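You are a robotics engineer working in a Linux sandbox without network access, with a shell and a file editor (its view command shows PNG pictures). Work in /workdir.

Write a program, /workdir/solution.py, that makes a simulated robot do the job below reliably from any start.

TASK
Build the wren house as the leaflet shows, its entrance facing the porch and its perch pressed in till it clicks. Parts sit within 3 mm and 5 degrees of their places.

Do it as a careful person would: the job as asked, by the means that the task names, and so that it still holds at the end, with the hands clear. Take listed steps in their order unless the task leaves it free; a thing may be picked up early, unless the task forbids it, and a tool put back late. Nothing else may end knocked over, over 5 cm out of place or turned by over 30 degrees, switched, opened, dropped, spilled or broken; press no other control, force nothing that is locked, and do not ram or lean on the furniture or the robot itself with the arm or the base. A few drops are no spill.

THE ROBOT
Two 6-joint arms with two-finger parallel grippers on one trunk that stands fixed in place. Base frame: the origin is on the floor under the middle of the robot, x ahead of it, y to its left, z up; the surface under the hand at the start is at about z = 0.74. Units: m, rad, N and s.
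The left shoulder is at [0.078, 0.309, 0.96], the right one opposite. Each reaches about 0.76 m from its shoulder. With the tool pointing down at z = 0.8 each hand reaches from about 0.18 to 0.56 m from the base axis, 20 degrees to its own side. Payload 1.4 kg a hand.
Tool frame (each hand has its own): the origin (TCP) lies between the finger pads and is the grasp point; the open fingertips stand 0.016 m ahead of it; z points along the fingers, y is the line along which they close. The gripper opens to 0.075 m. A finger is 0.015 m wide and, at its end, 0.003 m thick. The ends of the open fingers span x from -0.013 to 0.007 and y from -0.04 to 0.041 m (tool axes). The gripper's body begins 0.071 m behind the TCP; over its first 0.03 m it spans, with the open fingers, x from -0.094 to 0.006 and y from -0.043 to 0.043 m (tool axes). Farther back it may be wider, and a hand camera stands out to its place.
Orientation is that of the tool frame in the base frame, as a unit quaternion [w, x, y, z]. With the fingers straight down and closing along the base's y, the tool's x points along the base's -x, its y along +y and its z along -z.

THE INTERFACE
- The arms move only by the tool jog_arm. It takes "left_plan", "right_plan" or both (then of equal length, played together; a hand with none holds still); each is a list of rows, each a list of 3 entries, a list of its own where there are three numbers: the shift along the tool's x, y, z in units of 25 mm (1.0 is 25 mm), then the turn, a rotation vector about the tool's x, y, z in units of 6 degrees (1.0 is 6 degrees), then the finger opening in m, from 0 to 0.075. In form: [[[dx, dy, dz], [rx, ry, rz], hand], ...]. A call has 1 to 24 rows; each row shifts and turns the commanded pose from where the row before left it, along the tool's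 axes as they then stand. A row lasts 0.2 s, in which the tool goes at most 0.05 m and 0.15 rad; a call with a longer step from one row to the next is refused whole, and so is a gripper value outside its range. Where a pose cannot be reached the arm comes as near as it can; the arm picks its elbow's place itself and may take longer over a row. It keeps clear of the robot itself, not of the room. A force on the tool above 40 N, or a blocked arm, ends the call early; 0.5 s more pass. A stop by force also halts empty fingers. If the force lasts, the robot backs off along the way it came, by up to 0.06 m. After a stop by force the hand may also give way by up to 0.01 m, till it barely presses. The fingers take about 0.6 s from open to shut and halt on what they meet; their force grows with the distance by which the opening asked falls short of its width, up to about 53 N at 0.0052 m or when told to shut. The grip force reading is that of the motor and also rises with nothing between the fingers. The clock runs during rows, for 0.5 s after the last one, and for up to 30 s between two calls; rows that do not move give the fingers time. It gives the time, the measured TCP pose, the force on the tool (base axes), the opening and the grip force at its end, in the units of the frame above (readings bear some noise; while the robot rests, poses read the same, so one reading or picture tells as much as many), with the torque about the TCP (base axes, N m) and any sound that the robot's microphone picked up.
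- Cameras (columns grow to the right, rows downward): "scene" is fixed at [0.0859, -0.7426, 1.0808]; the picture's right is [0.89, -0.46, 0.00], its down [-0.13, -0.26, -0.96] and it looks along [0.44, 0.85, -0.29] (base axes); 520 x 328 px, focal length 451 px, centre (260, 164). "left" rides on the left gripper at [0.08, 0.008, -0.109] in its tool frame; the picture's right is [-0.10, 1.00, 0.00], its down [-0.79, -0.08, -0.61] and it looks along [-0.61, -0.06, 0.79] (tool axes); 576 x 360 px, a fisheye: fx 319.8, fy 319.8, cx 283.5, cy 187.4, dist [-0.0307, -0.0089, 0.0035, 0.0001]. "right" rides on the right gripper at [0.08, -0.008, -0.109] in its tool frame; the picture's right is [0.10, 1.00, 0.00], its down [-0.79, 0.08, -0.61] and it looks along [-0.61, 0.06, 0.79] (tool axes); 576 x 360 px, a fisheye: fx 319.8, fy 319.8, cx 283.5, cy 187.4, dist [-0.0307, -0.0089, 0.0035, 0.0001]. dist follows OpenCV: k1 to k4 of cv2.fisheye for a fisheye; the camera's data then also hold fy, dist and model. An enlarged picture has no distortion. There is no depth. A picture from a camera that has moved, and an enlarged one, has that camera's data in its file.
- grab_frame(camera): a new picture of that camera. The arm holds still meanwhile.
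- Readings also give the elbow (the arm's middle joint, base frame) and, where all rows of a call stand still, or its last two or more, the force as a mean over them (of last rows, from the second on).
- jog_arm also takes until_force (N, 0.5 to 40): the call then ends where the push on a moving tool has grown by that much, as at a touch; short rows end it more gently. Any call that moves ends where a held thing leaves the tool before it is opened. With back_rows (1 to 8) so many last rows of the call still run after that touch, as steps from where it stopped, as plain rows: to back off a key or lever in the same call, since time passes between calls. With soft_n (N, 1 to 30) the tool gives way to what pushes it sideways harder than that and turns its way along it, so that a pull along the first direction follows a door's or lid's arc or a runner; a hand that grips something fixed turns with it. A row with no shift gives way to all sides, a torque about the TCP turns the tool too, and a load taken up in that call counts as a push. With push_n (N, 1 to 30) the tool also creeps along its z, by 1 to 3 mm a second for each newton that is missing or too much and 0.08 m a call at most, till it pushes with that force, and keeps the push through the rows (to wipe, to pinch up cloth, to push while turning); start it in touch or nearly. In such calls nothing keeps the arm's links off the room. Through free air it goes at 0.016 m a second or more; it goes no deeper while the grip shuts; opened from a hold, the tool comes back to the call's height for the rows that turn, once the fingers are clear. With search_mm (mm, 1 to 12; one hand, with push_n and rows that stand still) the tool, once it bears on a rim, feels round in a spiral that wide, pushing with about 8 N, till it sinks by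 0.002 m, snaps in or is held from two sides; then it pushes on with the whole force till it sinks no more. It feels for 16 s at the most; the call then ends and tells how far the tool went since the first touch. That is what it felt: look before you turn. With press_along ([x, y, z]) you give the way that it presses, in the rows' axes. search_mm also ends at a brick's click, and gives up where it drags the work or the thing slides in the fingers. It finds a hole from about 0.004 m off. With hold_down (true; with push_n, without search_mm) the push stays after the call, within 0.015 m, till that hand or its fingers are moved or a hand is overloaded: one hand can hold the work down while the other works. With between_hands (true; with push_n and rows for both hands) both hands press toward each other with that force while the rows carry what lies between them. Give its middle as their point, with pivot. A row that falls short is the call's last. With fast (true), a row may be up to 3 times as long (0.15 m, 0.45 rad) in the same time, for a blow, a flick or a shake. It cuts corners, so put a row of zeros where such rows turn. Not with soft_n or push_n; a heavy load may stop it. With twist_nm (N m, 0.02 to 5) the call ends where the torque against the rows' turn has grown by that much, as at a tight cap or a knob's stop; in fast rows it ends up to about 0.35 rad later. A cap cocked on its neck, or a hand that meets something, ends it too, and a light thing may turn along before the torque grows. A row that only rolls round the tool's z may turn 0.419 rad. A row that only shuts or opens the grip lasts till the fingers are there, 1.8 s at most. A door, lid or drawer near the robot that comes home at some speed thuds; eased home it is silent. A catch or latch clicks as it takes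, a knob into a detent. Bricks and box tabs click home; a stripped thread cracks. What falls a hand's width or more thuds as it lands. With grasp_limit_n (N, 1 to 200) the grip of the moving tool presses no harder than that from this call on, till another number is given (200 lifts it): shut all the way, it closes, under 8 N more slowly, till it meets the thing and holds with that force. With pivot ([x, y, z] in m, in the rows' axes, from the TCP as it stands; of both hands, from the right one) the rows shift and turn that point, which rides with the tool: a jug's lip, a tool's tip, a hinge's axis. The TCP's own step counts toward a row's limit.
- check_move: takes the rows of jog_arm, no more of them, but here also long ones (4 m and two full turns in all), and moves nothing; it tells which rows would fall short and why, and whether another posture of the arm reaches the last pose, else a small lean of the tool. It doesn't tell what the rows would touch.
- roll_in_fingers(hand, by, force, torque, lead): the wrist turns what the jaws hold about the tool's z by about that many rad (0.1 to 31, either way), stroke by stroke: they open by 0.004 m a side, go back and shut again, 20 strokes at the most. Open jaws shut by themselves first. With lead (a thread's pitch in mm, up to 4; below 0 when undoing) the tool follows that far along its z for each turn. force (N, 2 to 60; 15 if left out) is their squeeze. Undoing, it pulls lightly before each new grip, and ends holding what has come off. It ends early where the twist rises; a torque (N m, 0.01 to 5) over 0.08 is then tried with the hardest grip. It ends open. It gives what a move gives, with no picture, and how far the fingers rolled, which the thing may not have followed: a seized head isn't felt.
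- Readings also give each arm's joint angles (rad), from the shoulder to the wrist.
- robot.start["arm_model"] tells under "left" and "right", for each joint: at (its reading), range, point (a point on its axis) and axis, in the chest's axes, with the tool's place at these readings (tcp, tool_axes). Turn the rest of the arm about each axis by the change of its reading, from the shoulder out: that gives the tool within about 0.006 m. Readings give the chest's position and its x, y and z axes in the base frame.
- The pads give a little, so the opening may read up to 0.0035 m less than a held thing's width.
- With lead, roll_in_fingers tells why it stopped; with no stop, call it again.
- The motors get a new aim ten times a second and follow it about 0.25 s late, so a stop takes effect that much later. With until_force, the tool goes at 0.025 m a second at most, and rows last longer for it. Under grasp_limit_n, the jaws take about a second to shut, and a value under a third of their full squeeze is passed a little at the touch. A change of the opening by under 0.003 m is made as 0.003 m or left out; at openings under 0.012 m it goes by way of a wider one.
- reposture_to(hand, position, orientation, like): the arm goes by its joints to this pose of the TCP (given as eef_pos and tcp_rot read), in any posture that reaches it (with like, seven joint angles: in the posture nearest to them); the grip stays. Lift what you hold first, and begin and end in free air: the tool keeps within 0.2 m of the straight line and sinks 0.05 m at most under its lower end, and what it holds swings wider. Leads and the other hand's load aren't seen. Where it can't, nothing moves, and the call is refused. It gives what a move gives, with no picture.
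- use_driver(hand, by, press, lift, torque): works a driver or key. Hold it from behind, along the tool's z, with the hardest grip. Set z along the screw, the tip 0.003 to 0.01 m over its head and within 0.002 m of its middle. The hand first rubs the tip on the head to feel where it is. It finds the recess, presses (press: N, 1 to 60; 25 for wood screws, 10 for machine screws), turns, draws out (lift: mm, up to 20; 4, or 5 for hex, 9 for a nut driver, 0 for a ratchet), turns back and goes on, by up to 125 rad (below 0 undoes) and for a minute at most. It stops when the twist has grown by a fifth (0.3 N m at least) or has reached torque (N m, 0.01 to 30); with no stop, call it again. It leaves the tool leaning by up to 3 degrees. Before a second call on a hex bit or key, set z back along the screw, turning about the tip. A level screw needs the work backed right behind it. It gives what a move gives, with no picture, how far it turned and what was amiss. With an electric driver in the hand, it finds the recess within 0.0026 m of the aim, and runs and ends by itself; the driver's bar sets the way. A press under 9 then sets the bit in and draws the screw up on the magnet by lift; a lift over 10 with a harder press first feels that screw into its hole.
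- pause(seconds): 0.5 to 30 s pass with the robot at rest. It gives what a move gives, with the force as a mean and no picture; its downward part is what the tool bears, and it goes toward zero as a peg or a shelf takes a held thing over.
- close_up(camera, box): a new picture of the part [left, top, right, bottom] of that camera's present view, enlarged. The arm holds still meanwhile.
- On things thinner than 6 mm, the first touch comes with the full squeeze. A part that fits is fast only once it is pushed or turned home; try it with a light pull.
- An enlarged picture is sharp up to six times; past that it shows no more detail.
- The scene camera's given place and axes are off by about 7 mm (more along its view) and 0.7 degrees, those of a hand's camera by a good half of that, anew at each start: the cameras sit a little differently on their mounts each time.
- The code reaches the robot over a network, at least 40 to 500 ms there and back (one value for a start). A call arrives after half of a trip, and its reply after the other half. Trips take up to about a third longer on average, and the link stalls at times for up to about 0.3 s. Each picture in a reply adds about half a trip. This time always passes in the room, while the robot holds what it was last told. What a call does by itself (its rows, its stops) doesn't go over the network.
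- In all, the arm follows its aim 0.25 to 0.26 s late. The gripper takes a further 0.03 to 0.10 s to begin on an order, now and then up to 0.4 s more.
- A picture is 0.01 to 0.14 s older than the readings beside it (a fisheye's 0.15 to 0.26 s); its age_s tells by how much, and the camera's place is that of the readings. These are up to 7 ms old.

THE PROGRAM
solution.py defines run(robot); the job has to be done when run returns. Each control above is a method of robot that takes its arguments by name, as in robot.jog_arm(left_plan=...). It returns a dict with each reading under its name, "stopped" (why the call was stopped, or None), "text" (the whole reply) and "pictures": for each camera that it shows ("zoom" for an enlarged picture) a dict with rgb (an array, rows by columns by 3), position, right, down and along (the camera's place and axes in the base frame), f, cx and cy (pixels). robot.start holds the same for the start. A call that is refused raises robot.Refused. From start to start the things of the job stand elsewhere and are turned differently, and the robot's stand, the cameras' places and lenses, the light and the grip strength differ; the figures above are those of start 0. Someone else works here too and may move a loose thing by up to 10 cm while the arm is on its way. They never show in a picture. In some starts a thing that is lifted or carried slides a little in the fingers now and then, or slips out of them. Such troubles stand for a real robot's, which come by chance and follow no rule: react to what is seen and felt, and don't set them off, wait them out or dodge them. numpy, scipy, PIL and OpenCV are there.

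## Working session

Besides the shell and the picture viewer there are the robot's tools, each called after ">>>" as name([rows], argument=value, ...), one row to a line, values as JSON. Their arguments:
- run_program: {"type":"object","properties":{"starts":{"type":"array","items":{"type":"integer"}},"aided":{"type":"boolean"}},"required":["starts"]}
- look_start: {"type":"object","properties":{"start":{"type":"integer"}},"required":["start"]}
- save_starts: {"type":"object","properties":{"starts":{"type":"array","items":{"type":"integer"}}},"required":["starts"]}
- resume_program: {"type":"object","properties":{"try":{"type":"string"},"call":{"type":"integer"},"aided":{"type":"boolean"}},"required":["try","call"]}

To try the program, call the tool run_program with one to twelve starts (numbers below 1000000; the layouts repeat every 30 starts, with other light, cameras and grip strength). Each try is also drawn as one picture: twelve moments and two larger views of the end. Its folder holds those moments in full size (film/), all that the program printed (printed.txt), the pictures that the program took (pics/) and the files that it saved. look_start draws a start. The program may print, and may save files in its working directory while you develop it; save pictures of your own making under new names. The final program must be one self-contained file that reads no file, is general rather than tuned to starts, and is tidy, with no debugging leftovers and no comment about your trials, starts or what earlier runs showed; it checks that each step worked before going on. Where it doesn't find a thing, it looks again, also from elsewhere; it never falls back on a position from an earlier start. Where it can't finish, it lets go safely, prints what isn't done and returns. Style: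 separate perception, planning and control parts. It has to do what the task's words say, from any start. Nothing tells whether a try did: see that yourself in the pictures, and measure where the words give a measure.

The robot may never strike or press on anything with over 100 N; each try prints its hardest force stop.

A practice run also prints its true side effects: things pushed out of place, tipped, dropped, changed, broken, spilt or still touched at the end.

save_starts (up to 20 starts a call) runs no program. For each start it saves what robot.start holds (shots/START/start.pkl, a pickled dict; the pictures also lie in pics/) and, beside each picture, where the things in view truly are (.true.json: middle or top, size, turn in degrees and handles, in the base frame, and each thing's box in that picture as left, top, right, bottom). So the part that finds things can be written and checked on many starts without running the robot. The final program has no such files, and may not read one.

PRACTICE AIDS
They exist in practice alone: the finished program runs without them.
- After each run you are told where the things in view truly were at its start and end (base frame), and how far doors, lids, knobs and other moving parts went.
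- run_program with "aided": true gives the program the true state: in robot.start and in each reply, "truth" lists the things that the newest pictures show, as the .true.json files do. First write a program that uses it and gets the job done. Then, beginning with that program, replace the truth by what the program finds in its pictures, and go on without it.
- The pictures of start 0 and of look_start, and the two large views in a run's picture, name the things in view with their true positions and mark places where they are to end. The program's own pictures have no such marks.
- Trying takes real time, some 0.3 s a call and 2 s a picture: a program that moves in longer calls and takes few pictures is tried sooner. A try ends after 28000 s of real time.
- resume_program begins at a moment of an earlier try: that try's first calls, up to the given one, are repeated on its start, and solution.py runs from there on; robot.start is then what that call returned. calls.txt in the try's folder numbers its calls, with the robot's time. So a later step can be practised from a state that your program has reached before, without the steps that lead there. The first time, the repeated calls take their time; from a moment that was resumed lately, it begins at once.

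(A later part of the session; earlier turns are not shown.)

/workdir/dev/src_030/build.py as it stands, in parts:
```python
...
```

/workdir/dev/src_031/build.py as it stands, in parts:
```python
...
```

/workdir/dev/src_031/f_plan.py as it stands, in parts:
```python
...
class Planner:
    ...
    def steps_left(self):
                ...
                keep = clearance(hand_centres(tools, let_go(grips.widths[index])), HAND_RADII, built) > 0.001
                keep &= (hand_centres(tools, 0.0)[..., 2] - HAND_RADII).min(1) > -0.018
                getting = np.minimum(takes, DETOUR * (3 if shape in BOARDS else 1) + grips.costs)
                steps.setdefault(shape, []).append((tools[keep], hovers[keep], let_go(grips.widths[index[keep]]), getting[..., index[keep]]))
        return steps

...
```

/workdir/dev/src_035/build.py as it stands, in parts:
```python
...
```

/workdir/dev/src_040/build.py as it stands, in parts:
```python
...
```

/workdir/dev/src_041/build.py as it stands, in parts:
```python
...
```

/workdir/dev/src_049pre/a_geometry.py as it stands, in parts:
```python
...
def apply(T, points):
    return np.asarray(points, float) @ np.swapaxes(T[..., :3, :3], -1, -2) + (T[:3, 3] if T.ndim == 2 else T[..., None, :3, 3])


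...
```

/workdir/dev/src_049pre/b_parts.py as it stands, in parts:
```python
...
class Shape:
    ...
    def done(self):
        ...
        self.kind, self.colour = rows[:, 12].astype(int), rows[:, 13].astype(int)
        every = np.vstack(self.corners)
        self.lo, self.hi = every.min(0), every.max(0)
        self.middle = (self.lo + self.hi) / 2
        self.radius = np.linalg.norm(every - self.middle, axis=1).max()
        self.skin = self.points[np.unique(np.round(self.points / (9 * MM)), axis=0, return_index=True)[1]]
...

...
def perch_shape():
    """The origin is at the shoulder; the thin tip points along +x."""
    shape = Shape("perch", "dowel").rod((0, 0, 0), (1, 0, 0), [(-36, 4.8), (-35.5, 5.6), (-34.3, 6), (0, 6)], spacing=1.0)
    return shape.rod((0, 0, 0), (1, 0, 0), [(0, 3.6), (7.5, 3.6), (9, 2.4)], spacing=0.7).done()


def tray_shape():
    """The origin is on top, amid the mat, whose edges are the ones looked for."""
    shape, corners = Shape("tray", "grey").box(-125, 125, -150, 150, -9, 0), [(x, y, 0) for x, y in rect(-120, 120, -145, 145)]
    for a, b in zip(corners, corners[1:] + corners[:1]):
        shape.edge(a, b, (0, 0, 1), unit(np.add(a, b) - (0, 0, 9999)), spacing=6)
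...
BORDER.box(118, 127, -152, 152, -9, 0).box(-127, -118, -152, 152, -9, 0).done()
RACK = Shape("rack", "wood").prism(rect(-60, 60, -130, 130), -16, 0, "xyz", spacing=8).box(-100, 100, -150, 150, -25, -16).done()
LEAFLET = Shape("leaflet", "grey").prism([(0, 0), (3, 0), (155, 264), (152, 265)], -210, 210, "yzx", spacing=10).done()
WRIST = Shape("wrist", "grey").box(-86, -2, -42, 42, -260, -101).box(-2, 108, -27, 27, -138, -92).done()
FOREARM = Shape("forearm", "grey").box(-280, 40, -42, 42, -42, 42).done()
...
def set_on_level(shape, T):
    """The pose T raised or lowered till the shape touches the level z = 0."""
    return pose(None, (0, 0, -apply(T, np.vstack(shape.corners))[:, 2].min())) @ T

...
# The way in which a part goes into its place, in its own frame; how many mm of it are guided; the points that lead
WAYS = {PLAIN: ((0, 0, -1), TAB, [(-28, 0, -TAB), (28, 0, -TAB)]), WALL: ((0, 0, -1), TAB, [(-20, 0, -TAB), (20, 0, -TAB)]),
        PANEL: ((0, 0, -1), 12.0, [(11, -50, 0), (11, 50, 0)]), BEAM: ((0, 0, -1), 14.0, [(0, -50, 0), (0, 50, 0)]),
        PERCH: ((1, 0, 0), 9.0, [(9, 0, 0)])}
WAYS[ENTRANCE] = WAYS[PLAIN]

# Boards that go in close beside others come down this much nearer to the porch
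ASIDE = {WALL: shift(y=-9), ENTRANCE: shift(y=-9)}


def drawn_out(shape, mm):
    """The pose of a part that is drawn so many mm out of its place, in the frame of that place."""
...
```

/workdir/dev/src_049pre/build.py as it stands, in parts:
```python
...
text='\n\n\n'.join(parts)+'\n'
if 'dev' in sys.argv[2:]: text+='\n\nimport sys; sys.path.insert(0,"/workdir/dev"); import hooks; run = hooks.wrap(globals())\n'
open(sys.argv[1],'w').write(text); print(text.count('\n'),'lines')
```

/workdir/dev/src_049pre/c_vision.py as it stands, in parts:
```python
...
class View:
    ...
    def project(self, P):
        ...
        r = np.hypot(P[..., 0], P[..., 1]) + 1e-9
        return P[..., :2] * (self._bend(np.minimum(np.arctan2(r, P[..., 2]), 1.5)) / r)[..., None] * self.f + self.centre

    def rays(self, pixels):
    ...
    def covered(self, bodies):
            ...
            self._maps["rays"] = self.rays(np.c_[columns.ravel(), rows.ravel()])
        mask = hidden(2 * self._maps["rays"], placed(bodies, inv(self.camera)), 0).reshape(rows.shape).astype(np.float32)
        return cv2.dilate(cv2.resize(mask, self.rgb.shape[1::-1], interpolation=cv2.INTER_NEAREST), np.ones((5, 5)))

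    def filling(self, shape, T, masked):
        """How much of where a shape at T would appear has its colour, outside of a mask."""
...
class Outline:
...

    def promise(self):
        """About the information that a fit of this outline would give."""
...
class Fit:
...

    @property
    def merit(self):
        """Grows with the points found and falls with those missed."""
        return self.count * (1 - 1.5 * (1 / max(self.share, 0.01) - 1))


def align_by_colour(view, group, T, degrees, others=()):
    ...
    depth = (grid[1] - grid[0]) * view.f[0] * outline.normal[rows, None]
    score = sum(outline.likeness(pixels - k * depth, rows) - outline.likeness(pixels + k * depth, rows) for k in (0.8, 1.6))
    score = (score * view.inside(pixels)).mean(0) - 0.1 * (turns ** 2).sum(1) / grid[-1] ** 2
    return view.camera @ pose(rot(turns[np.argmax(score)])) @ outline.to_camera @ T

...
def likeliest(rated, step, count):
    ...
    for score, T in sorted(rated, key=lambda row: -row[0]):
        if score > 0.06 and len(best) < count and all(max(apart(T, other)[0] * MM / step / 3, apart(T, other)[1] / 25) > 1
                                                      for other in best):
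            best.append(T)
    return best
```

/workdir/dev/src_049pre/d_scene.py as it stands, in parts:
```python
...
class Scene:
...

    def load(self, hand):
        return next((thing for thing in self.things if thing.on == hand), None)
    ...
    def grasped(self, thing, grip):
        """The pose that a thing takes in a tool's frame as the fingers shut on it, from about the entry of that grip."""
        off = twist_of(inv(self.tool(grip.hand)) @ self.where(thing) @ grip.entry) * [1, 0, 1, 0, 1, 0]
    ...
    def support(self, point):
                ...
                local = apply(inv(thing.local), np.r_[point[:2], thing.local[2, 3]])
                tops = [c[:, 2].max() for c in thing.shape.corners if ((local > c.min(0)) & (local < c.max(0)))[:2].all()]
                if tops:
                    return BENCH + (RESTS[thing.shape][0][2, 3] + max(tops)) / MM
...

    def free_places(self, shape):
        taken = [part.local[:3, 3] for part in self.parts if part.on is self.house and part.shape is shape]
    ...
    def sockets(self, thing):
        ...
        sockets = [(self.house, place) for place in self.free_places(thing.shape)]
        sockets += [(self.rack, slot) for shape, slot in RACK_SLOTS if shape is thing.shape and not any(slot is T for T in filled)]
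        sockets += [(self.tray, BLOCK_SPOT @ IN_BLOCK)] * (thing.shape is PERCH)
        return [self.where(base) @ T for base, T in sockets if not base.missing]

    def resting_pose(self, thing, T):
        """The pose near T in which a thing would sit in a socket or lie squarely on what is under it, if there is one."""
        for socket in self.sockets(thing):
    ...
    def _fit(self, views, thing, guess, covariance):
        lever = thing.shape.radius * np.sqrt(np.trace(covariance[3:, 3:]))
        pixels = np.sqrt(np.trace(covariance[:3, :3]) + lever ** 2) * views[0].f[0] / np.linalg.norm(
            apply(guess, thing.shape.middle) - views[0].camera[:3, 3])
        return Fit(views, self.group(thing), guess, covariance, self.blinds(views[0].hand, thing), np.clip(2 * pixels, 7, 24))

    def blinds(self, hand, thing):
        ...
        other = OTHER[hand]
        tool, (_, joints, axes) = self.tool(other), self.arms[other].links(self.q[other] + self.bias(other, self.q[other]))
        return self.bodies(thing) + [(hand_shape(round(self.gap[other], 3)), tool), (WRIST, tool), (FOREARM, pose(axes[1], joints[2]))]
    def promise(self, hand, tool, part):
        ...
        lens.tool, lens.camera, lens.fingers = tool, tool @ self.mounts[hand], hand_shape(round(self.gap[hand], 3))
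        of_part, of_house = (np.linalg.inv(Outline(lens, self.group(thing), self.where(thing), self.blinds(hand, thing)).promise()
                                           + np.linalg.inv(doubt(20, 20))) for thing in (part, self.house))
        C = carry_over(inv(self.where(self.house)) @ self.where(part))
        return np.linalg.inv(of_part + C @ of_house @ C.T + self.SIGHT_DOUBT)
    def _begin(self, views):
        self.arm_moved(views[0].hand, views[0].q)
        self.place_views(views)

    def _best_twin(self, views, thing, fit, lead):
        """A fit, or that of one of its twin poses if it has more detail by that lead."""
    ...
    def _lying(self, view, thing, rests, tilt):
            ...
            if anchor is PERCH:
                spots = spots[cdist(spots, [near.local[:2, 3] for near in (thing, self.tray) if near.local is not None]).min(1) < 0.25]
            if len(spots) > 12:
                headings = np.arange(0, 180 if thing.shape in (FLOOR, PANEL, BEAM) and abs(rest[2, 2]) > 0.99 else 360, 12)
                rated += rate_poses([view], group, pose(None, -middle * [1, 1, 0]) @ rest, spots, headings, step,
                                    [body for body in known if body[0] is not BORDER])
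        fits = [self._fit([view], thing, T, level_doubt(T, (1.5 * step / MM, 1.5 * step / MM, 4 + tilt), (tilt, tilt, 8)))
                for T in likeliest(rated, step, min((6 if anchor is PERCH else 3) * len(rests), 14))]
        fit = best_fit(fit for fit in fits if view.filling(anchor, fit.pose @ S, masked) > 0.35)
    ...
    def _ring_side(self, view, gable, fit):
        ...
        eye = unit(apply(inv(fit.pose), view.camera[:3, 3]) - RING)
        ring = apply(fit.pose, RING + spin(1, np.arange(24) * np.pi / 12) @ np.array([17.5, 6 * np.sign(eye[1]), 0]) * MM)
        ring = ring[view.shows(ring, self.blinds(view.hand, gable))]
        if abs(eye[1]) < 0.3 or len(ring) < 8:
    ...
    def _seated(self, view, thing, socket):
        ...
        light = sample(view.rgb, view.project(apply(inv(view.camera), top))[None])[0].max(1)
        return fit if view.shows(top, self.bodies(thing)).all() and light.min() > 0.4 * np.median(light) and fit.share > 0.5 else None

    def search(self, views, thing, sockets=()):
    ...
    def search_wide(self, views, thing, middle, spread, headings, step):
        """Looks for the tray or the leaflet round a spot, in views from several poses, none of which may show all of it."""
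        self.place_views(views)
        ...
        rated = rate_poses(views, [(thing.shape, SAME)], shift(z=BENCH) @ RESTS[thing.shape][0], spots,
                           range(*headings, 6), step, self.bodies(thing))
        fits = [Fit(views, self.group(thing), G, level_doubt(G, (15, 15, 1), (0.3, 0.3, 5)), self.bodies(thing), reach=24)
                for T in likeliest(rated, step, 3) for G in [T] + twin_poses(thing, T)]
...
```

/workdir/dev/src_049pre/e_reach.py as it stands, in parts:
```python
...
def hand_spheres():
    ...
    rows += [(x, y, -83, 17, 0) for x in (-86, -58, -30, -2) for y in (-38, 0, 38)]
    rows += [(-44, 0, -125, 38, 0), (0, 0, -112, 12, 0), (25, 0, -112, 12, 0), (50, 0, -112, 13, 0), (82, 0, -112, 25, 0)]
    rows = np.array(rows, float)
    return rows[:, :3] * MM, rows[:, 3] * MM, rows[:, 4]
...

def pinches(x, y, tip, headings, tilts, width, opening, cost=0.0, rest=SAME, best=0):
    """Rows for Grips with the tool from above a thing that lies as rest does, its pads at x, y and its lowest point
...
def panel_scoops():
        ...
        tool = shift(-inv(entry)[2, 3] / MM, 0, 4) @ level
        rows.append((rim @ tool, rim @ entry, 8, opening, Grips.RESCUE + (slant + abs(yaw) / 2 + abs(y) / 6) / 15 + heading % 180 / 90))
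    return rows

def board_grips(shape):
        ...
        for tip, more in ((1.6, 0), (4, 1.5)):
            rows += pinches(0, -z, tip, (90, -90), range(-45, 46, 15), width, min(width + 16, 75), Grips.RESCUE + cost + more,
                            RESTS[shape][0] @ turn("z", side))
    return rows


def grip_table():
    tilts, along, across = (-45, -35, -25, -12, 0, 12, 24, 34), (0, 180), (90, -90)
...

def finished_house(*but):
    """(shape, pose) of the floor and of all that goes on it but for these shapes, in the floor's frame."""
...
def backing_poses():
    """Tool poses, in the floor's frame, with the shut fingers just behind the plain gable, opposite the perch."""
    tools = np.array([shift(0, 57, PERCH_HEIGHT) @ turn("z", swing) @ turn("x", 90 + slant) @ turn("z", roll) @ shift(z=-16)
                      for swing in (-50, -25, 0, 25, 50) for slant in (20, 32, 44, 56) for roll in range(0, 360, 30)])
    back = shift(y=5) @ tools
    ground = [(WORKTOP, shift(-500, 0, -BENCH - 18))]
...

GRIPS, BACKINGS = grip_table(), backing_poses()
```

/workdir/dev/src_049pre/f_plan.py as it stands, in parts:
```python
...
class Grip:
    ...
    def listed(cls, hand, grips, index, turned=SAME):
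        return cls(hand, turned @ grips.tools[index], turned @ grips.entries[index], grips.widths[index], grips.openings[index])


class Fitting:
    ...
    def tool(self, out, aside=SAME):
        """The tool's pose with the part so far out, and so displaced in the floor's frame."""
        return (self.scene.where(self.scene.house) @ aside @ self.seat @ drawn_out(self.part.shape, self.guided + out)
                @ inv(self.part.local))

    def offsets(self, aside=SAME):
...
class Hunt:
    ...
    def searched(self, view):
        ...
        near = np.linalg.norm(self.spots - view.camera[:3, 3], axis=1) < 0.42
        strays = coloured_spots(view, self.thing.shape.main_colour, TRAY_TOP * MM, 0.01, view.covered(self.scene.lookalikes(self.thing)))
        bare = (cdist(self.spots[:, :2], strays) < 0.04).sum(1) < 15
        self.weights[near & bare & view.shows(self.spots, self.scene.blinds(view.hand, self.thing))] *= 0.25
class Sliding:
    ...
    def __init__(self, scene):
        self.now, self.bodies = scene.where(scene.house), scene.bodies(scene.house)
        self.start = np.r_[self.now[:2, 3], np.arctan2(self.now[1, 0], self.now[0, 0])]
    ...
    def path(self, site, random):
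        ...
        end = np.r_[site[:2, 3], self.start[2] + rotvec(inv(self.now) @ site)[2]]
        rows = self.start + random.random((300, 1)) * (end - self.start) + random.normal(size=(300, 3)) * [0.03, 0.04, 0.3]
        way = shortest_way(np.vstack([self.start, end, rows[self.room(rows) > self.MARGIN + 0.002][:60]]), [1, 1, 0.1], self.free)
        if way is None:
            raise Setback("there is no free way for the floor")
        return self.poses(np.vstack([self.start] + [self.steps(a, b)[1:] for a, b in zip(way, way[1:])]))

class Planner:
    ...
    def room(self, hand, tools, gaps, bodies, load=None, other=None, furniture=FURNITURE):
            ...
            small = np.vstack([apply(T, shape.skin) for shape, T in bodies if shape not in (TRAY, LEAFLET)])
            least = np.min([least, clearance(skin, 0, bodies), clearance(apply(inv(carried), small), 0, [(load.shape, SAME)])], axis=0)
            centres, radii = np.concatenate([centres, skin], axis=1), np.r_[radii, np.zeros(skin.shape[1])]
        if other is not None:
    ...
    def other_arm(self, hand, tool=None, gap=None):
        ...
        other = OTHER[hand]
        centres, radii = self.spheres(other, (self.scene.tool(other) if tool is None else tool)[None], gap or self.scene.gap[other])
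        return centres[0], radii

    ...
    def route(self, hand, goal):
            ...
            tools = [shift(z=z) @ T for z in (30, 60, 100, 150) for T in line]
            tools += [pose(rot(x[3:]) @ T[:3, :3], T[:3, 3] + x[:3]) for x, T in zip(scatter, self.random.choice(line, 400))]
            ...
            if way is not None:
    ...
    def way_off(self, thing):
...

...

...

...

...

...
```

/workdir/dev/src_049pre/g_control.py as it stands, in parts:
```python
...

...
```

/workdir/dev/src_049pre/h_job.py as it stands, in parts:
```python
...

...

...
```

```bash
cd /workdir/dev; python mock2.py 2 6 13 | sed 's/cpu.*//' > /tmp/base.txt; cat > /tmp/e2.py <<'EOF'
import sys,re,glob; sys.path.insert(0,'/workdir/dev')
from ed import edit
edit('a_geometry.py',[("""    return np.asarray(points, float) @ np.swapaxes(T[..., :3, :3], -1, -2) + (T[:3, 3] if T.ndim == 2 else T[..., None, :3, 3])
""",'''    """Points moved by a pose, or by each of an array of poses."""
    origin = T[:3, 3] if T.ndim == 2 else T[..., None, :3, 3]
    return np.asarray(points, float) @ np.swapaxes(T[..., :3, :3], -1, -2) + origin
''')])
edit('b_parts.py',[
("""        every = np.vstack(self.corners)
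        self.lo, self.hi = every.min(0), every.max(0)
""","""        self.vertices = np.vstack(self.corners)
        self.lo, self.hi = self.vertices.min(0), self.vertices.max(0)
"""),("np.linalg.norm(every - self.middle","np.linalg.norm(self.vertices - self.middle"),
("""    shape = Shape("perch", "dowel").rod((0, 0, 0), (1, 0, 0), [(-36, 4.8), (-35.5, 5.6), (-34.3, 6), (0, 6)], spacing=1.0)
""","""    shape = Shape("perch", "dowel")
    shape.rod((0, 0, 0), (1, 0, 0), [(-36, 4.8), (-35.5, 5.6), (-34.3, 6), (0, 6)], spacing=1.0)
"""),
("""    shape, corners = Shape("tray", "grey").box(-125, 125, -150, 150, -9, 0), [(x, y, 0) for x, y in rect(-120, 120, -145, 145)]
""","""    shape = Shape("tray", "grey").box(-125, 125, -150, 150, -9, 0)
    corners = [(x, y, 0) for x, y in rect(-120, 120, -145, 145)]
"""),
("""RACK = Shape("rack", "wood").prism(rect(-60, 60, -130, 130), -16, 0, "xyz", spacing=8).box(-100, 100, -150, 150, -25, -16).done()
""","""RACK = Shape("rack", "wood").prism(rect(-60, 60, -130, 130), -16, 0, "xyz", spacing=8)
RACK.box(-100, 100, -150, 150, -25, -16).done()
"""),
(("WAYS = {PLAIN:","# Boards that go"),'''WAYS = {
    PLAIN: ((0, 0, -1), TAB, [(-28, 0, -TAB), (28, 0, -TAB)]),
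    WALL: ((0, 0, -1), TAB, [(-20, 0, -TAB), (20, 0, -TAB)]),
    ENTRANCE: ((0, 0, -1), TAB, [(-28, 0, -TAB), (28, 0, -TAB)]),
    PANEL: ((0, 0, -1), 12.0, [(11, -50, 0), (11, 50, 0)]),
    BEAM: ((0, 0, -1), 14.0, [(0, -50, 0), (0, 50, 0)]),
    PERCH: ((1, 0, 0), 9.0, [(9, 0, 0)]),
}

'''),
])
edit('c_vision.py',[
("""        return P[..., :2] * (self._bend(np.minimum(np.arctan2(r, P[..., 2]), 1.5)) / r)[..., None] * self.f + self.centre
""","""        bent = self._bend(np.minimum(np.arctan2(r, P[..., 2]), 1.5))
        return P[..., :2] * (bent / r)[..., None] * self.f + self.centre
"""),
("""        mask = hidden(2 * self._maps["rays"], placed(bodies, inv(self.camera)), 0).reshape(rows.shape).astype(np.float32)
        return cv2.dilate(cv2.resize(mask, self.rgb.shape[1::-1], interpolation=cv2.INTER_NEAREST), np.ones((5, 5)))
""","""        mask = hidden(2 * self._maps["rays"], placed(bodies, inv(self.camera)), 0).reshape(rows.shape)
        mask = cv2.resize(mask.astype(np.float32), self.rgb.shape[1::-1], interpolation=cv2.INTER_NEAREST)
        return cv2.dilate(mask, np.ones((5, 5)))
"""),
("""    score = sum(outline.likeness(pixels - k * depth, rows) - outline.likeness(pixels + k * depth, rows) for k in (0.8, 1.6))
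""","""    score = sum(outline.likeness(pixels - k * depth, rows) - outline.likeness(pixels + k * depth, rows)
                for k in (0.8, 1.6))
"""),
("""        if score > 0.06 and len(best) < count and all(max(apart(T, other)[0] * MM / step / 3, apart(T, other)[1] / 25) > 1
                                                      for other in best):
            best.append(T)
""","""        if score <= 0.06 or len(best) == count:
            break
        if all(mm * MM > 3 * step or degrees > 25 for mm, degrees in (apart(T, other) for other in best)):
            best.append(T)
"""),
])
edit('d_scene.py',[
('''"""The pose that a thing takes in a tool's frame as the fingers shut on it, from about the entry of that grip."""''',
 '''"""The pose that a thing takes in a tool's frame as the fingers shut on it from about a grip's entry."""'''),
("""    def load(self, hand):""",'''    @property
    def site(self):
        """The pose of the house's floor."""
        return self.where(self.house)

    def load(self, hand):'''),
("""                tops = [c[:, 2].max() for c in thing.shape.corners if ((local > c.min(0)) & (local < c.max(0)))[:2].all()]
""","""                tops = [corners[:, 2].max() for corners in thing.shape.corners
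                        if ((local > corners.min(0)) & (local < corners.max(0)))[:2].all()]
"""),
("""        sockets += [(self.rack, slot) for shape, slot in RACK_SLOTS if shape is thing.shape and not any(slot is T for T in filled)]
""","""        sockets += [(self.rack, slot) for shape, slot in RACK_SLOTS
                    if shape is thing.shape and not any(slot is T for T in filled)]
"""),
('''"""The pose near T in which a thing would sit in a socket or lie squarely on what is under it, if there is one."""''',
 '''"""The pose near T in which a thing would sit in a socket or lie squarely on what is under it; or None."""'''),
("""        pixels = np.sqrt(np.trace(covariance[:3, :3]) + lever ** 2) * views[0].f[0] / np.linalg.norm(
            apply(guess, thing.shape.middle) - views[0].camera[:3, 3])
        return Fit(views, self.group(thing), guess, covariance, self.blinds(views[0].hand, thing), np.clip(2 * pixels, 7, 24))
""","""        distance = np.linalg.norm(apply(guess, thing.shape.middle) - views[0].camera[:3, 3])
        reach = np.clip(2 * np.sqrt(np.trace(covariance[:3, :3]) + lever ** 2) * views[0].f[0] / distance, 7, 24)
        return Fit(views, self.group(thing), guess, covariance, self.blinds(views[0].hand, thing), reach)
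"""),
(("""        tool, (_, joints, axes) = self.tool(other)""","""    def promise"""),
"""        _, joints, axes = self.arms[other].links(self.q[other] + self.bias(other, self.q[other]))
        tool, fingers = self.tool(other), hand_shape(round(self.gap[other], 3))
        return self.bodies(thing) + [(fingers, tool), (WRIST, tool), (FOREARM, pose(axes[1], joints[2]))]

"""),
(("""        of_part, of_house = (np.linalg.inv(Outline""","""        C = carry_over(inv(self.where(self.house))"""),
"""        outlines = (Outline(lens, self.group(thing), self.where(thing), self.blinds(hand, thing))
                    for thing in (part, self.house))
        of_part, of_house = (np.linalg.inv(outline.promise() + np.linalg.inv(doubt(20, 20))) for outline in outlines)
"""),
("C = carry_over(inv(self.where(self.house))","C = carry_over(inv(self.site)"),
("""                spots = spots[cdist(spots, [near.local[:2, 3] for near in (thing, self.tray) if near.local is not None]).min(1) < 0.25]
""","""                haunts = [near.local[:2, 3] for near in (thing, self.tray) if near.local is not None]
                spots = spots[cdist(spots, haunts).min(1) < 0.25]
"""),
("""                headings = np.arange(0, 180 if thing.shape in (FLOOR, PANEL, BEAM) and abs(rest[2, 2]) > 0.99 else 360, 12)
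""","""                symmetric = thing.shape in (FLOOR, PANEL, BEAM) and abs(rest[2, 2]) > 0.99
                headings = np.arange(0, 180 if symmetric else 360, 12)
"""),
("""        fits = [self._fit([view], thing, T, level_doubt(T, (1.5 * step / MM, 1.5 * step / MM, 4 + tilt), (tilt, tilt, 8)))
""","""        mm, degrees = (1.5 * step / MM, 1.5 * step / MM, 4 + tilt), (tilt, tilt, 8)
        fits = [self._fit([view], thing, T, level_doubt(T, mm, degrees))
"""),
("""        ring = apply(fit.pose, RING + spin(1, np.arange(24) * np.pi / 12) @ np.array([17.5, 6 * np.sign(eye[1]), 0]) * MM)
""","""        spoke = np.array([17.5, 6 * np.sign(eye[1]), 0]) * MM
        ring = apply(fit.pose, RING + spin(1, np.arange(24) * np.pi / 12) @ spoke)
"""),
("""        return fit if view.shows(top, self.bodies(thing)).all() and light.min() > 0.4 * np.median(light) and fit.share > 0.5 else None
""","""        plugged = view.shows(top, self.bodies(thing)).all() and light.min() > 0.4 * np.median(light)
        return fit if plugged and fit.share > 0.5 else None
"""),
('''"""Looks for the tray or the leaflet round a spot, in views from several poses, none of which may show all of it."""''',
 '''"""Looks for the tray or the leaflet round a spot, in views from several poses that each show a part of it."""'''),
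("""        self.place_views(views)
        spots = middle + np.mgrid[-spread:spread:step, -spread:spread:step].reshape(2, -1).T
""","""        self.place_views(views)
        spots, others = middle + np.mgrid[-spread:spread:step, -spread:spread:step].reshape(2, -1).T, self.bodies(thing)
"""),
("range(*headings, 6), step, self.bodies(thing))","range(*headings, 6), step, others)"),
("(0.3, 0.3, 5)), self.bodies(thing), reach=24)","(0.3, 0.3, 5)), others, reach=24)"),
])
edit('e_reach.py',[
("""    rows += [(-44, 0, -125, 38, 0), (0, 0, -112, 12, 0), (25, 0, -112, 12, 0), (50, 0, -112, 13, 0), (82, 0, -112, 25, 0)]
""","""    rows += [(-44, 0, -125, 38, 0)] + [(x, 0, -112, r, 0) for x, r in ((0, 12), (25, 12), (50, 13), (82, 25))]
"""),
("""        rows.append((rim @ tool, rim @ entry, 8, opening, Grips.RESCUE + (slant + abs(yaw) / 2 + abs(y) / 6) / 15 + heading % 180 / 90))
""","""        cost = Grips.RESCUE + (slant + abs(yaw) / 2 + abs(y) / 6) / 15 + heading % 180 / 90
        rows.append((rim @ tool, rim @ entry, 8, opening, cost))
"""),
("""            rows += pinches(0, -z, tip, (90, -90), range(-45, 46, 15), width, min(width + 16, 75), Grips.RESCUE + cost + more,
                            RESTS[shape][0] @ turn("z", side))
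""","""            rows += pinches(0, -z, tip, ACROSS, range(-45, 46, 15), width, min(width + 16, 75),
                            Grips.RESCUE + cost + more, RESTS[shape][0] @ turn("z", side))
"""),
("""def pinches(x, y""","""# Headings with the fingers closing along a part's y, and along its x; the tilts that are tried
ALONG, ACROSS, TILTS = (0, 180), (90, -90), (-45, -35, -25, -12, 0, 12, 24, 34)


def pinches(x, y"""),
(("def grip_table():","def finished_house"),'''def panel_grips():
    """By the sides or the ends of the cleat; when it has fallen, by the rim."""
    rows = [row for x in (-22, -4, 8) for row in pinches(x, 0, 10.3, ALONG, TILTS, 14, 34, abs(x) / 80)]
    rows += pinches(-9, 0, 10.3, ACROSS, TILTS[:-1], 60, 75, 0.5)
    return rows + rim_pinches(PANEL, turn("x", 90) @ shift(z=-4), (0, 90, 180, 270), ALONG, 8) + panel_scoops()


def beam_grips():
    """By the long edges; when it lies upside down, also by the keel."""
    rows = [row for y in (-25, 0, 25) for row in pinches(0, y, 9, [90], TILTS, 46, 64, abs(y) / 80)]
    for y, (tip, width) in product((-45, 45), ((1.6, 46), (10, 19))):
        rows += pinches(0, y, tip, [90], TILTS, width, width + 18, Grips.RESCUE, RESTS[BEAM][1])
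    return rows


def perch_grips():
    """By the thick part, best from behind; or by the two ends."""
    rows = pinches(-17, 0, -4.4, [180], (26, 32, 37, 45, 52), 12, 26, best=35)
    for x, opening, cost in ((-17, 26, 0.3), (-7, 20, 0.8), (-29, 20, 0.8)):
        rows += pinches(x, 0, -4.4, ALONG, (-40, -20, 0), 12, opening, cost)
    return rows + pinches(-13.5, 0, -4.4, ACROSS, (-35, -20, 0), 45, 56, 1)


def floor_grips():
    """With one finger in a slot and the other at the edge next to it."""
    webs = ((-65.25, 0, ACROSS, 19.5), (65.25, 0, ACROSS, 19.5), (0, 62.75, ALONG, 14.5), (0, -77.75, ALONG, 44.5))
    return [row for x, y, headings, width in webs
            for row in pinches(x, y, -12, headings, (-35, -20, 0), width, width + 7.5, width / 300, best=35)]


'''),
("""    tools = np.array([shift(0, 57, PERCH_HEIGHT) @ turn("z", swing) @ turn("x", 90 + slant) @ turn("z", roll) @ shift(z=-16)
                      for swing in (-50, -25, 0, 25, 50) for slant in (20, 32, 44, 56) for roll in range(0, 360, 30)])
""","""    turns = [turn("z", swing) @ turn("x", 90 + slant) @ turn("z", roll)
             for swing in (-50, -25, 0, 25, 50) for slant in (20, 32, 44, 56) for roll in range(0, 360, 30)]
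    tools = shift(0, 57, PERCH_HEIGHT) @ np.array(turns) @ shift(z=-16)
"""),
("GRIPS, BACKINGS = grip_table(), backing_poses()","""GRIPS = {shape: Grips(shape, rows) for shape, rows in [
    (PANEL, panel_grips()), (BEAM, beam_grips()), (PERCH, perch_grips()), (FLOOR, floor_grips()),
    *((board, board_grips(board)) for board in BOARDS)]}
BACKINGS = backing_poses()"""),
])
edit('f_plan.py',[
("""        return cls(hand, turned @ grips.tools[index], turned @ grips.entries[index], grips.widths[index], grips.openings[index])
""","""        tool, entry = turned @ grips.tools[index], turned @ grips.entries[index]
        return cls(hand, tool, entry, grips.widths[index], grips.openings[index])
"""),
("""        return (self.scene.where(self.scene.house) @ aside @ self.seat @ drawn_out(self.part.shape, self.guided + out)
                @ inv(self.part.local))
""","""        outside = drawn_out(self.part.shape, self.guided + out)
        return self.scene.site @ aside @ self.seat @ outside @ inv(self.part.local)
"""),
("""        strays = coloured_spots(view, self.thing.shape.main_colour, TRAY_TOP * MM, 0.01, view.covered(self.scene.lookalikes(self.thing)))
""","""        masked = view.covered(self.scene.lookalikes(self.thing))
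        strays = coloured_spots(view, self.thing.shape.main_colour, TRAY_TOP * MM, 0.01, masked)
"""),
("""        rows = self.start + random.random((300, 1)) * (end - self.start) + random.normal(size=(300, 3)) * [0.03, 0.04, 0.3]
        way = shortest_way(np.vstack([self.start, end, rows[self.room(rows) > self.MARGIN + 0.002][:60]]), [1, 1, 0.1], self.free)
""","""        rows = self.start + random.random((300, 1)) * (end - self.start)
        rows += random.normal(size=(300, 3)) * [0.03, 0.04, 0.3]
        nodes = np.vstack([self.start, end, rows[self.room(rows) > self.MARGIN + 0.002][:60]])
        way = shortest_way(nodes, [1, 1, 0.1], self.free)
"""),
("""            least = np.min([least, clearance(skin, 0, bodies), clearance(apply(inv(carried), small), 0, [(load.shape, SAME)])], axis=0)
""","""            least = np.minimum(least, clearance(skin, 0, bodies))
            least = np.minimum(least, clearance(apply(inv(carried), small), 0, [(load.shape, SAME)]))
"""),
("""        centres, radii = self.spheres(other, (self.scene.tool(other) if tool is None else tool)[None], gap or self.scene.gap[other])
""","""        tool = self.scene.tool(other) if tool is None else tool
        centres, radii = self.spheres(other, tool[None], gap or self.scene.gap[other])
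"""),
("""            tools += [pose(rot(x[3:]) @ T[:3, :3], T[:3, 3] + x[:3]) for x, T in zip(scatter, self.random.choice(line, 400))]
""","""            tools += [pose(rot(x[3:]) @ T[:3, :3], T[:3, 3] + x[:3])
                      for x, T in zip(scatter, self.random.choice(line, 400))]
"""),
("""        T = self.scene.where(thing)
        for socket in self.scene.sockets(thing):
            if np.linalg.norm((T - socket)[:3, 3]) < 0.025 and T[:3, :3] @ WAYS[thing.shape][0] @ socket[:3, :3] @ WAYS[thing.shape][0] > 0.9:
                return -socket[:3, :3] @ WAYS[thing.shape][0]
""","""        T = self.scene.where(thing)
        for socket in self.scene.sockets(thing):
            pointing, inward = (S[:3, :3] @ WAYS[thing.shape][0] for S in (T, socket))
            if np.linalg.norm((T - socket)[:3, 3]) < 0.025 and pointing @ inward > 0.9:
                return -inward
"""),
(("""        scene, places = self.scene, self.scene.free_places(shape)
        loose""","""        ranks = """),"""        places, loose = self.scene.free_places(shape), [part for part in self.scene.loose(shape) if not part.missing]
        takes, puts = [self.take_costs(part) for part in loose], [self.place_costs(loose[0], place) for place in places]
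        table = np.array([[min((take + put[:, None]).min(), take.min() + put.min() + DETOUR, 99) for put in puts]
                          for take in takes])
        orders = permutations(range(len(places)), len(loose))
        order = min(orders, key=lambda order: table[range(len(loose)), order].sum())
"""),
("""            loose = [part for part in scene.parts if part.shape is shape and part.on is not scene.house]
""",""),
("""            takes = [np.zeros((2, len(grips.costs))) if part.missing else self.take_costs(part, scene.house, *gone).min(1)
                     for part in loose]
""","""            takes = [np.zeros((2, len(grips.costs))) if part.missing else
                     self.take_costs(part, scene.house, *gone).min(1) for part in scene.loose(shape)]
"""),
("""        edges = ConvexHull(np.vstack([apply(thing.local, np.vstack(thing.shape.corners)) for thing in things])[:, :2]).equations
""","""        edges = ConvexHull(np.vstack([apply(thing.local, thing.shape.vertices)[:, :2] for thing in things])).equations
"""),
('''"""Where a part that is held with this grip is best laid down to be taken anew, given its place_costs; or None."""''',
 '''"""Where a part that is held with this grip is best laid to be taken anew, given its place_costs; or None."""'''),
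("""        onward = (3 * np.stack([strains(arm, grips.tools, fit) for arm in HANDS], 1) + grips.costs + put[:, None]).min((1, 2, 3))
""","""        retakes = np.stack([strains(arm, grips.tools, fit) for arm in HANDS], 1)
        onward = (3 * retakes + grips.costs + put[:, None]).min((1, 2, 3))
"""),
("""                               other=self.other_arm(a.hand, T @ b.tool, b.opening)) for a, b in ((held, grip), (grip, held))]
""","""                               other=self.other_arm(a.hand, T @ b.tool, b.opening))
                     for a, b in ((held, grip), (grip, held))]
"""),
("""                keep &= ((hand_centres(tools, 0.0)[..., 2] - HAND_RADII).min(1) > -0.018) & (grips.costs[index] < grips.RESCUE)
""","""                keep &= (hand_centres(tools, 0.0)[..., 2] - HAND_RADII).min(1) > -0.018
                keep &= grips.costs[index] < grips.RESCUE
"""),
("""                steps.setdefault(shape, []).append((tools[keep], hovers[keep], let_go(grips.widths[index[keep]]), getting[..., index[keep]]))
""","""                step = tools[keep], hovers[keep], let_go(grips.widths[index[keep]]), getting[..., index[keep]]
                steps.setdefault(shape, []).append(step)
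"""),
('''"""For each pose of the floor, the cost of these steps; unless thorough, with no regard to what is in the way."""''',
 '''"""For each pose of the floor, the cost of these steps; unless thorough, regardless of what is in the way."""'''),
("""            total += np.min([sum(costs[k] for costs, k in zip(table, order)) for order in permutations(range(len(table)))], axis=0)
""","""            orders = permutations(range(len(table)))
            total += np.min([sum(costs[k] for costs, k in zip(table, order)) for order in orders], axis=0)
"""),
("""            near = self.site_costs((sites[rows] @ NEAR_SITES[:, None]).reshape(-1, 4, 4), steps, True).reshape(-1, len(rows))
""","""            near = self.site_costs((sites[rows] @ NEAR_SITES[:, None]).reshape(-1, 4, 4), steps, True)
            near = near.reshape(-1, len(rows))
"""),
('''"""A grip on the floor, and the poses through which it slides the floor toward a site: all the way, if one can."""''',
 '''"""A grip on the floor, and the poses through which it slides the floor as far as it can toward a site."""'''),
("""                costs = np.maximum(costs, [self.rate(hand, push @ tools, LIFT @ push @ tools, gap, bodies) for hand in HANDS])
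""","""                ends = push @ tools
                costs = np.maximum(costs, [self.rate(hand, ends, LIFT @ ends, gap, bodies) for hand in HANDS])
"""),
("""                options.append((costs.min() + 15 * length - np.log(choice + 1e-3), Grip(HANDS[arm], tool, tool, gap, gap), push))
""","""                cost = costs.min() + 15 * length - np.log(choice + 1e-3)
                options.append((cost, Grip(HANDS[arm], tool, tool, gap, gap), push))
"""),
])
edit('d_scene.py',[("""    def free_places(self, shape):""","""    def loose(self, shape):
        return [part for part in self.parts if part.shape is shape and part.on is not self.house]

    def free_places(self, shape):""")])
edit('g_control.py',[
('''"""One call, which takes the command of each hand named from the first of its joint angles through the others."""''',
 '''"""One call, which takes each named hand's command from the first of its joint angles through the others."""'''),
("""            plans[hand + "_plan"] = [[(x[:3] / 0.025).tolist(), (x[3:] / np.radians(6)).tolist(), self.openings[hand]] for x in twists]
""","""            plans[hand + "_plan"] = [[(x[:3] / 0.025).tolist(), (x[3:] / np.radians(6)).tolist(), self.openings[hand]]
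                                     for x in twists]
"""),
("""        self._note(reply, {} if reply["stopped"] else {hand: np.diff(angles, axis=0) for hand, angles in commands.items()})
""","""        steps = {hand: np.diff(angles, axis=0) for hand, angles in commands.items()}
        self._note(reply, {} if reply["stopped"] else steps)
"""),
("""            if miss() < tolerance * (1 + count ** 2 / 30) or (count and np.linalg.norm(self.reply[hand + "_force"]) > 6):
""","""            bearing = count > 0 and np.linalg.norm(self.reply[hand + "_force"]) > 6
            if bearing or miss() < tolerance * (1 + count ** 2 / 30):
"""),
])
edit('h_job.py',[
('''"""Measures the house and a part at it with the cameras of these hands. Gives those of the two that were seen."""''',
 '''"""Measures the house and a part at it with these hands' cameras. Gives those of the two that were seen."""'''),
("""            return np.abs(apply(scene.tool(hand), FINGERTIPS) - apply(scene.where(thing) @ grip.entry, FINGERTIPS)).max()
""","""            return np.abs(apply(scene.tool(hand) - scene.where(thing) @ grip.entry, FINGERTIPS)).max()
"""),
("""        squeeze = Squeeze(self.control, {hand: (perch.local[:3, 3], axes[:, 1]), OTHER[hand]: (FINGERTIPS.mean(0), -axes[:, 1])})
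""","""        pushes = {hand: (perch.local[:3, 3], axes[:, 1]), OTHER[hand]: (FINGERTIPS.mean(0), -axes[:, 1])}
        squeeze = Squeeze(self.control, pushes)
"""),
("""        self.require(part, part in self.see_at_house(part, hands) or any(part in self.watch(hand, part) for hand in HANDS))
        mm, degrees = min((apart(scene.where(scene.house) @ seat @ like, scene.where(part)) for like in LIKE_TURNS[part.shape]), key=sum)
""","""        seen = part in self.see_at_house(part, hands) or any(part in self.watch(hand, part) for hand in HANDS)
        self.require(part, seen)
        mm, degrees = min((apart(T, scene.where(part)) for T in scene.site @ seat @ LIKE_TURNS[part.shape]), key=sum)
"""),
('''"""Takes both hands out of tight spots. A perch that is in its hole would drag the house along, so it is let go."""''',
 '''"""Takes both hands out of tight spots. A perch in its hole would drag the house along, so it is let go."""'''),
("""            print(f"Not in place: {', '.join(shape.name for shape in self.left_to_do())}. Last setback: {self.setback}.")
""","""            names = ", ".join(shape.name for shape in self.left_to_do())
            print(f"Not in place: {names}. Last setback: {self.setback}.")
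"""),
("""        missing = [thing for thing in bases + [part for part in scene.parts if part.shape is shape] if thing.missing]
""","""        missing = [thing for thing in bases + scene.loose(shape) if thing.missing]
"""),
('''        """Does something; tells whether that went without a setback."""
        try:
            action(*arguments)
        except Setback as setback:''','''        """Does something; tells whether that went without a setback. Sums that have no solution count as one."""
        try:
            action(*arguments)
        except (Setback, np.linalg.LinAlgError, ValueError) as setback:'''),
])
for f in glob.glob('/workdir/src/[a-h]_*.py'):
    s=open(f).read()
    s=s.replace('self.scene.where(self.scene.house)','self.scene.site').replace('scene.where(scene.house)','scene.site').replace('np.vstack(shape.corners)','shape.vertices')
    open(f,'w').write(s)
EOF
python /tmp/e2.py; cd ../src; grep -n '.\{121,\}' [a-h]_*.py; cd ../dev; python mock2.py 2 6 13 | sed 's/cpu.*//' > /tmp/new.txt; diff /tmp/base.txt /tmp/new.txt && echo same
```

```text
same
```

```bash
cd /workdir/src; cp -r . ../dev/src_049; python build.py ../solution.py dev; ls ../dev/DROP* ../dev/KEEP; df -h /workdir | tail -1
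```

```text
2859 lines
../dev/DROP.off
../dev/KEEP
/dev/vda        252G   11G   71G  14% /
```

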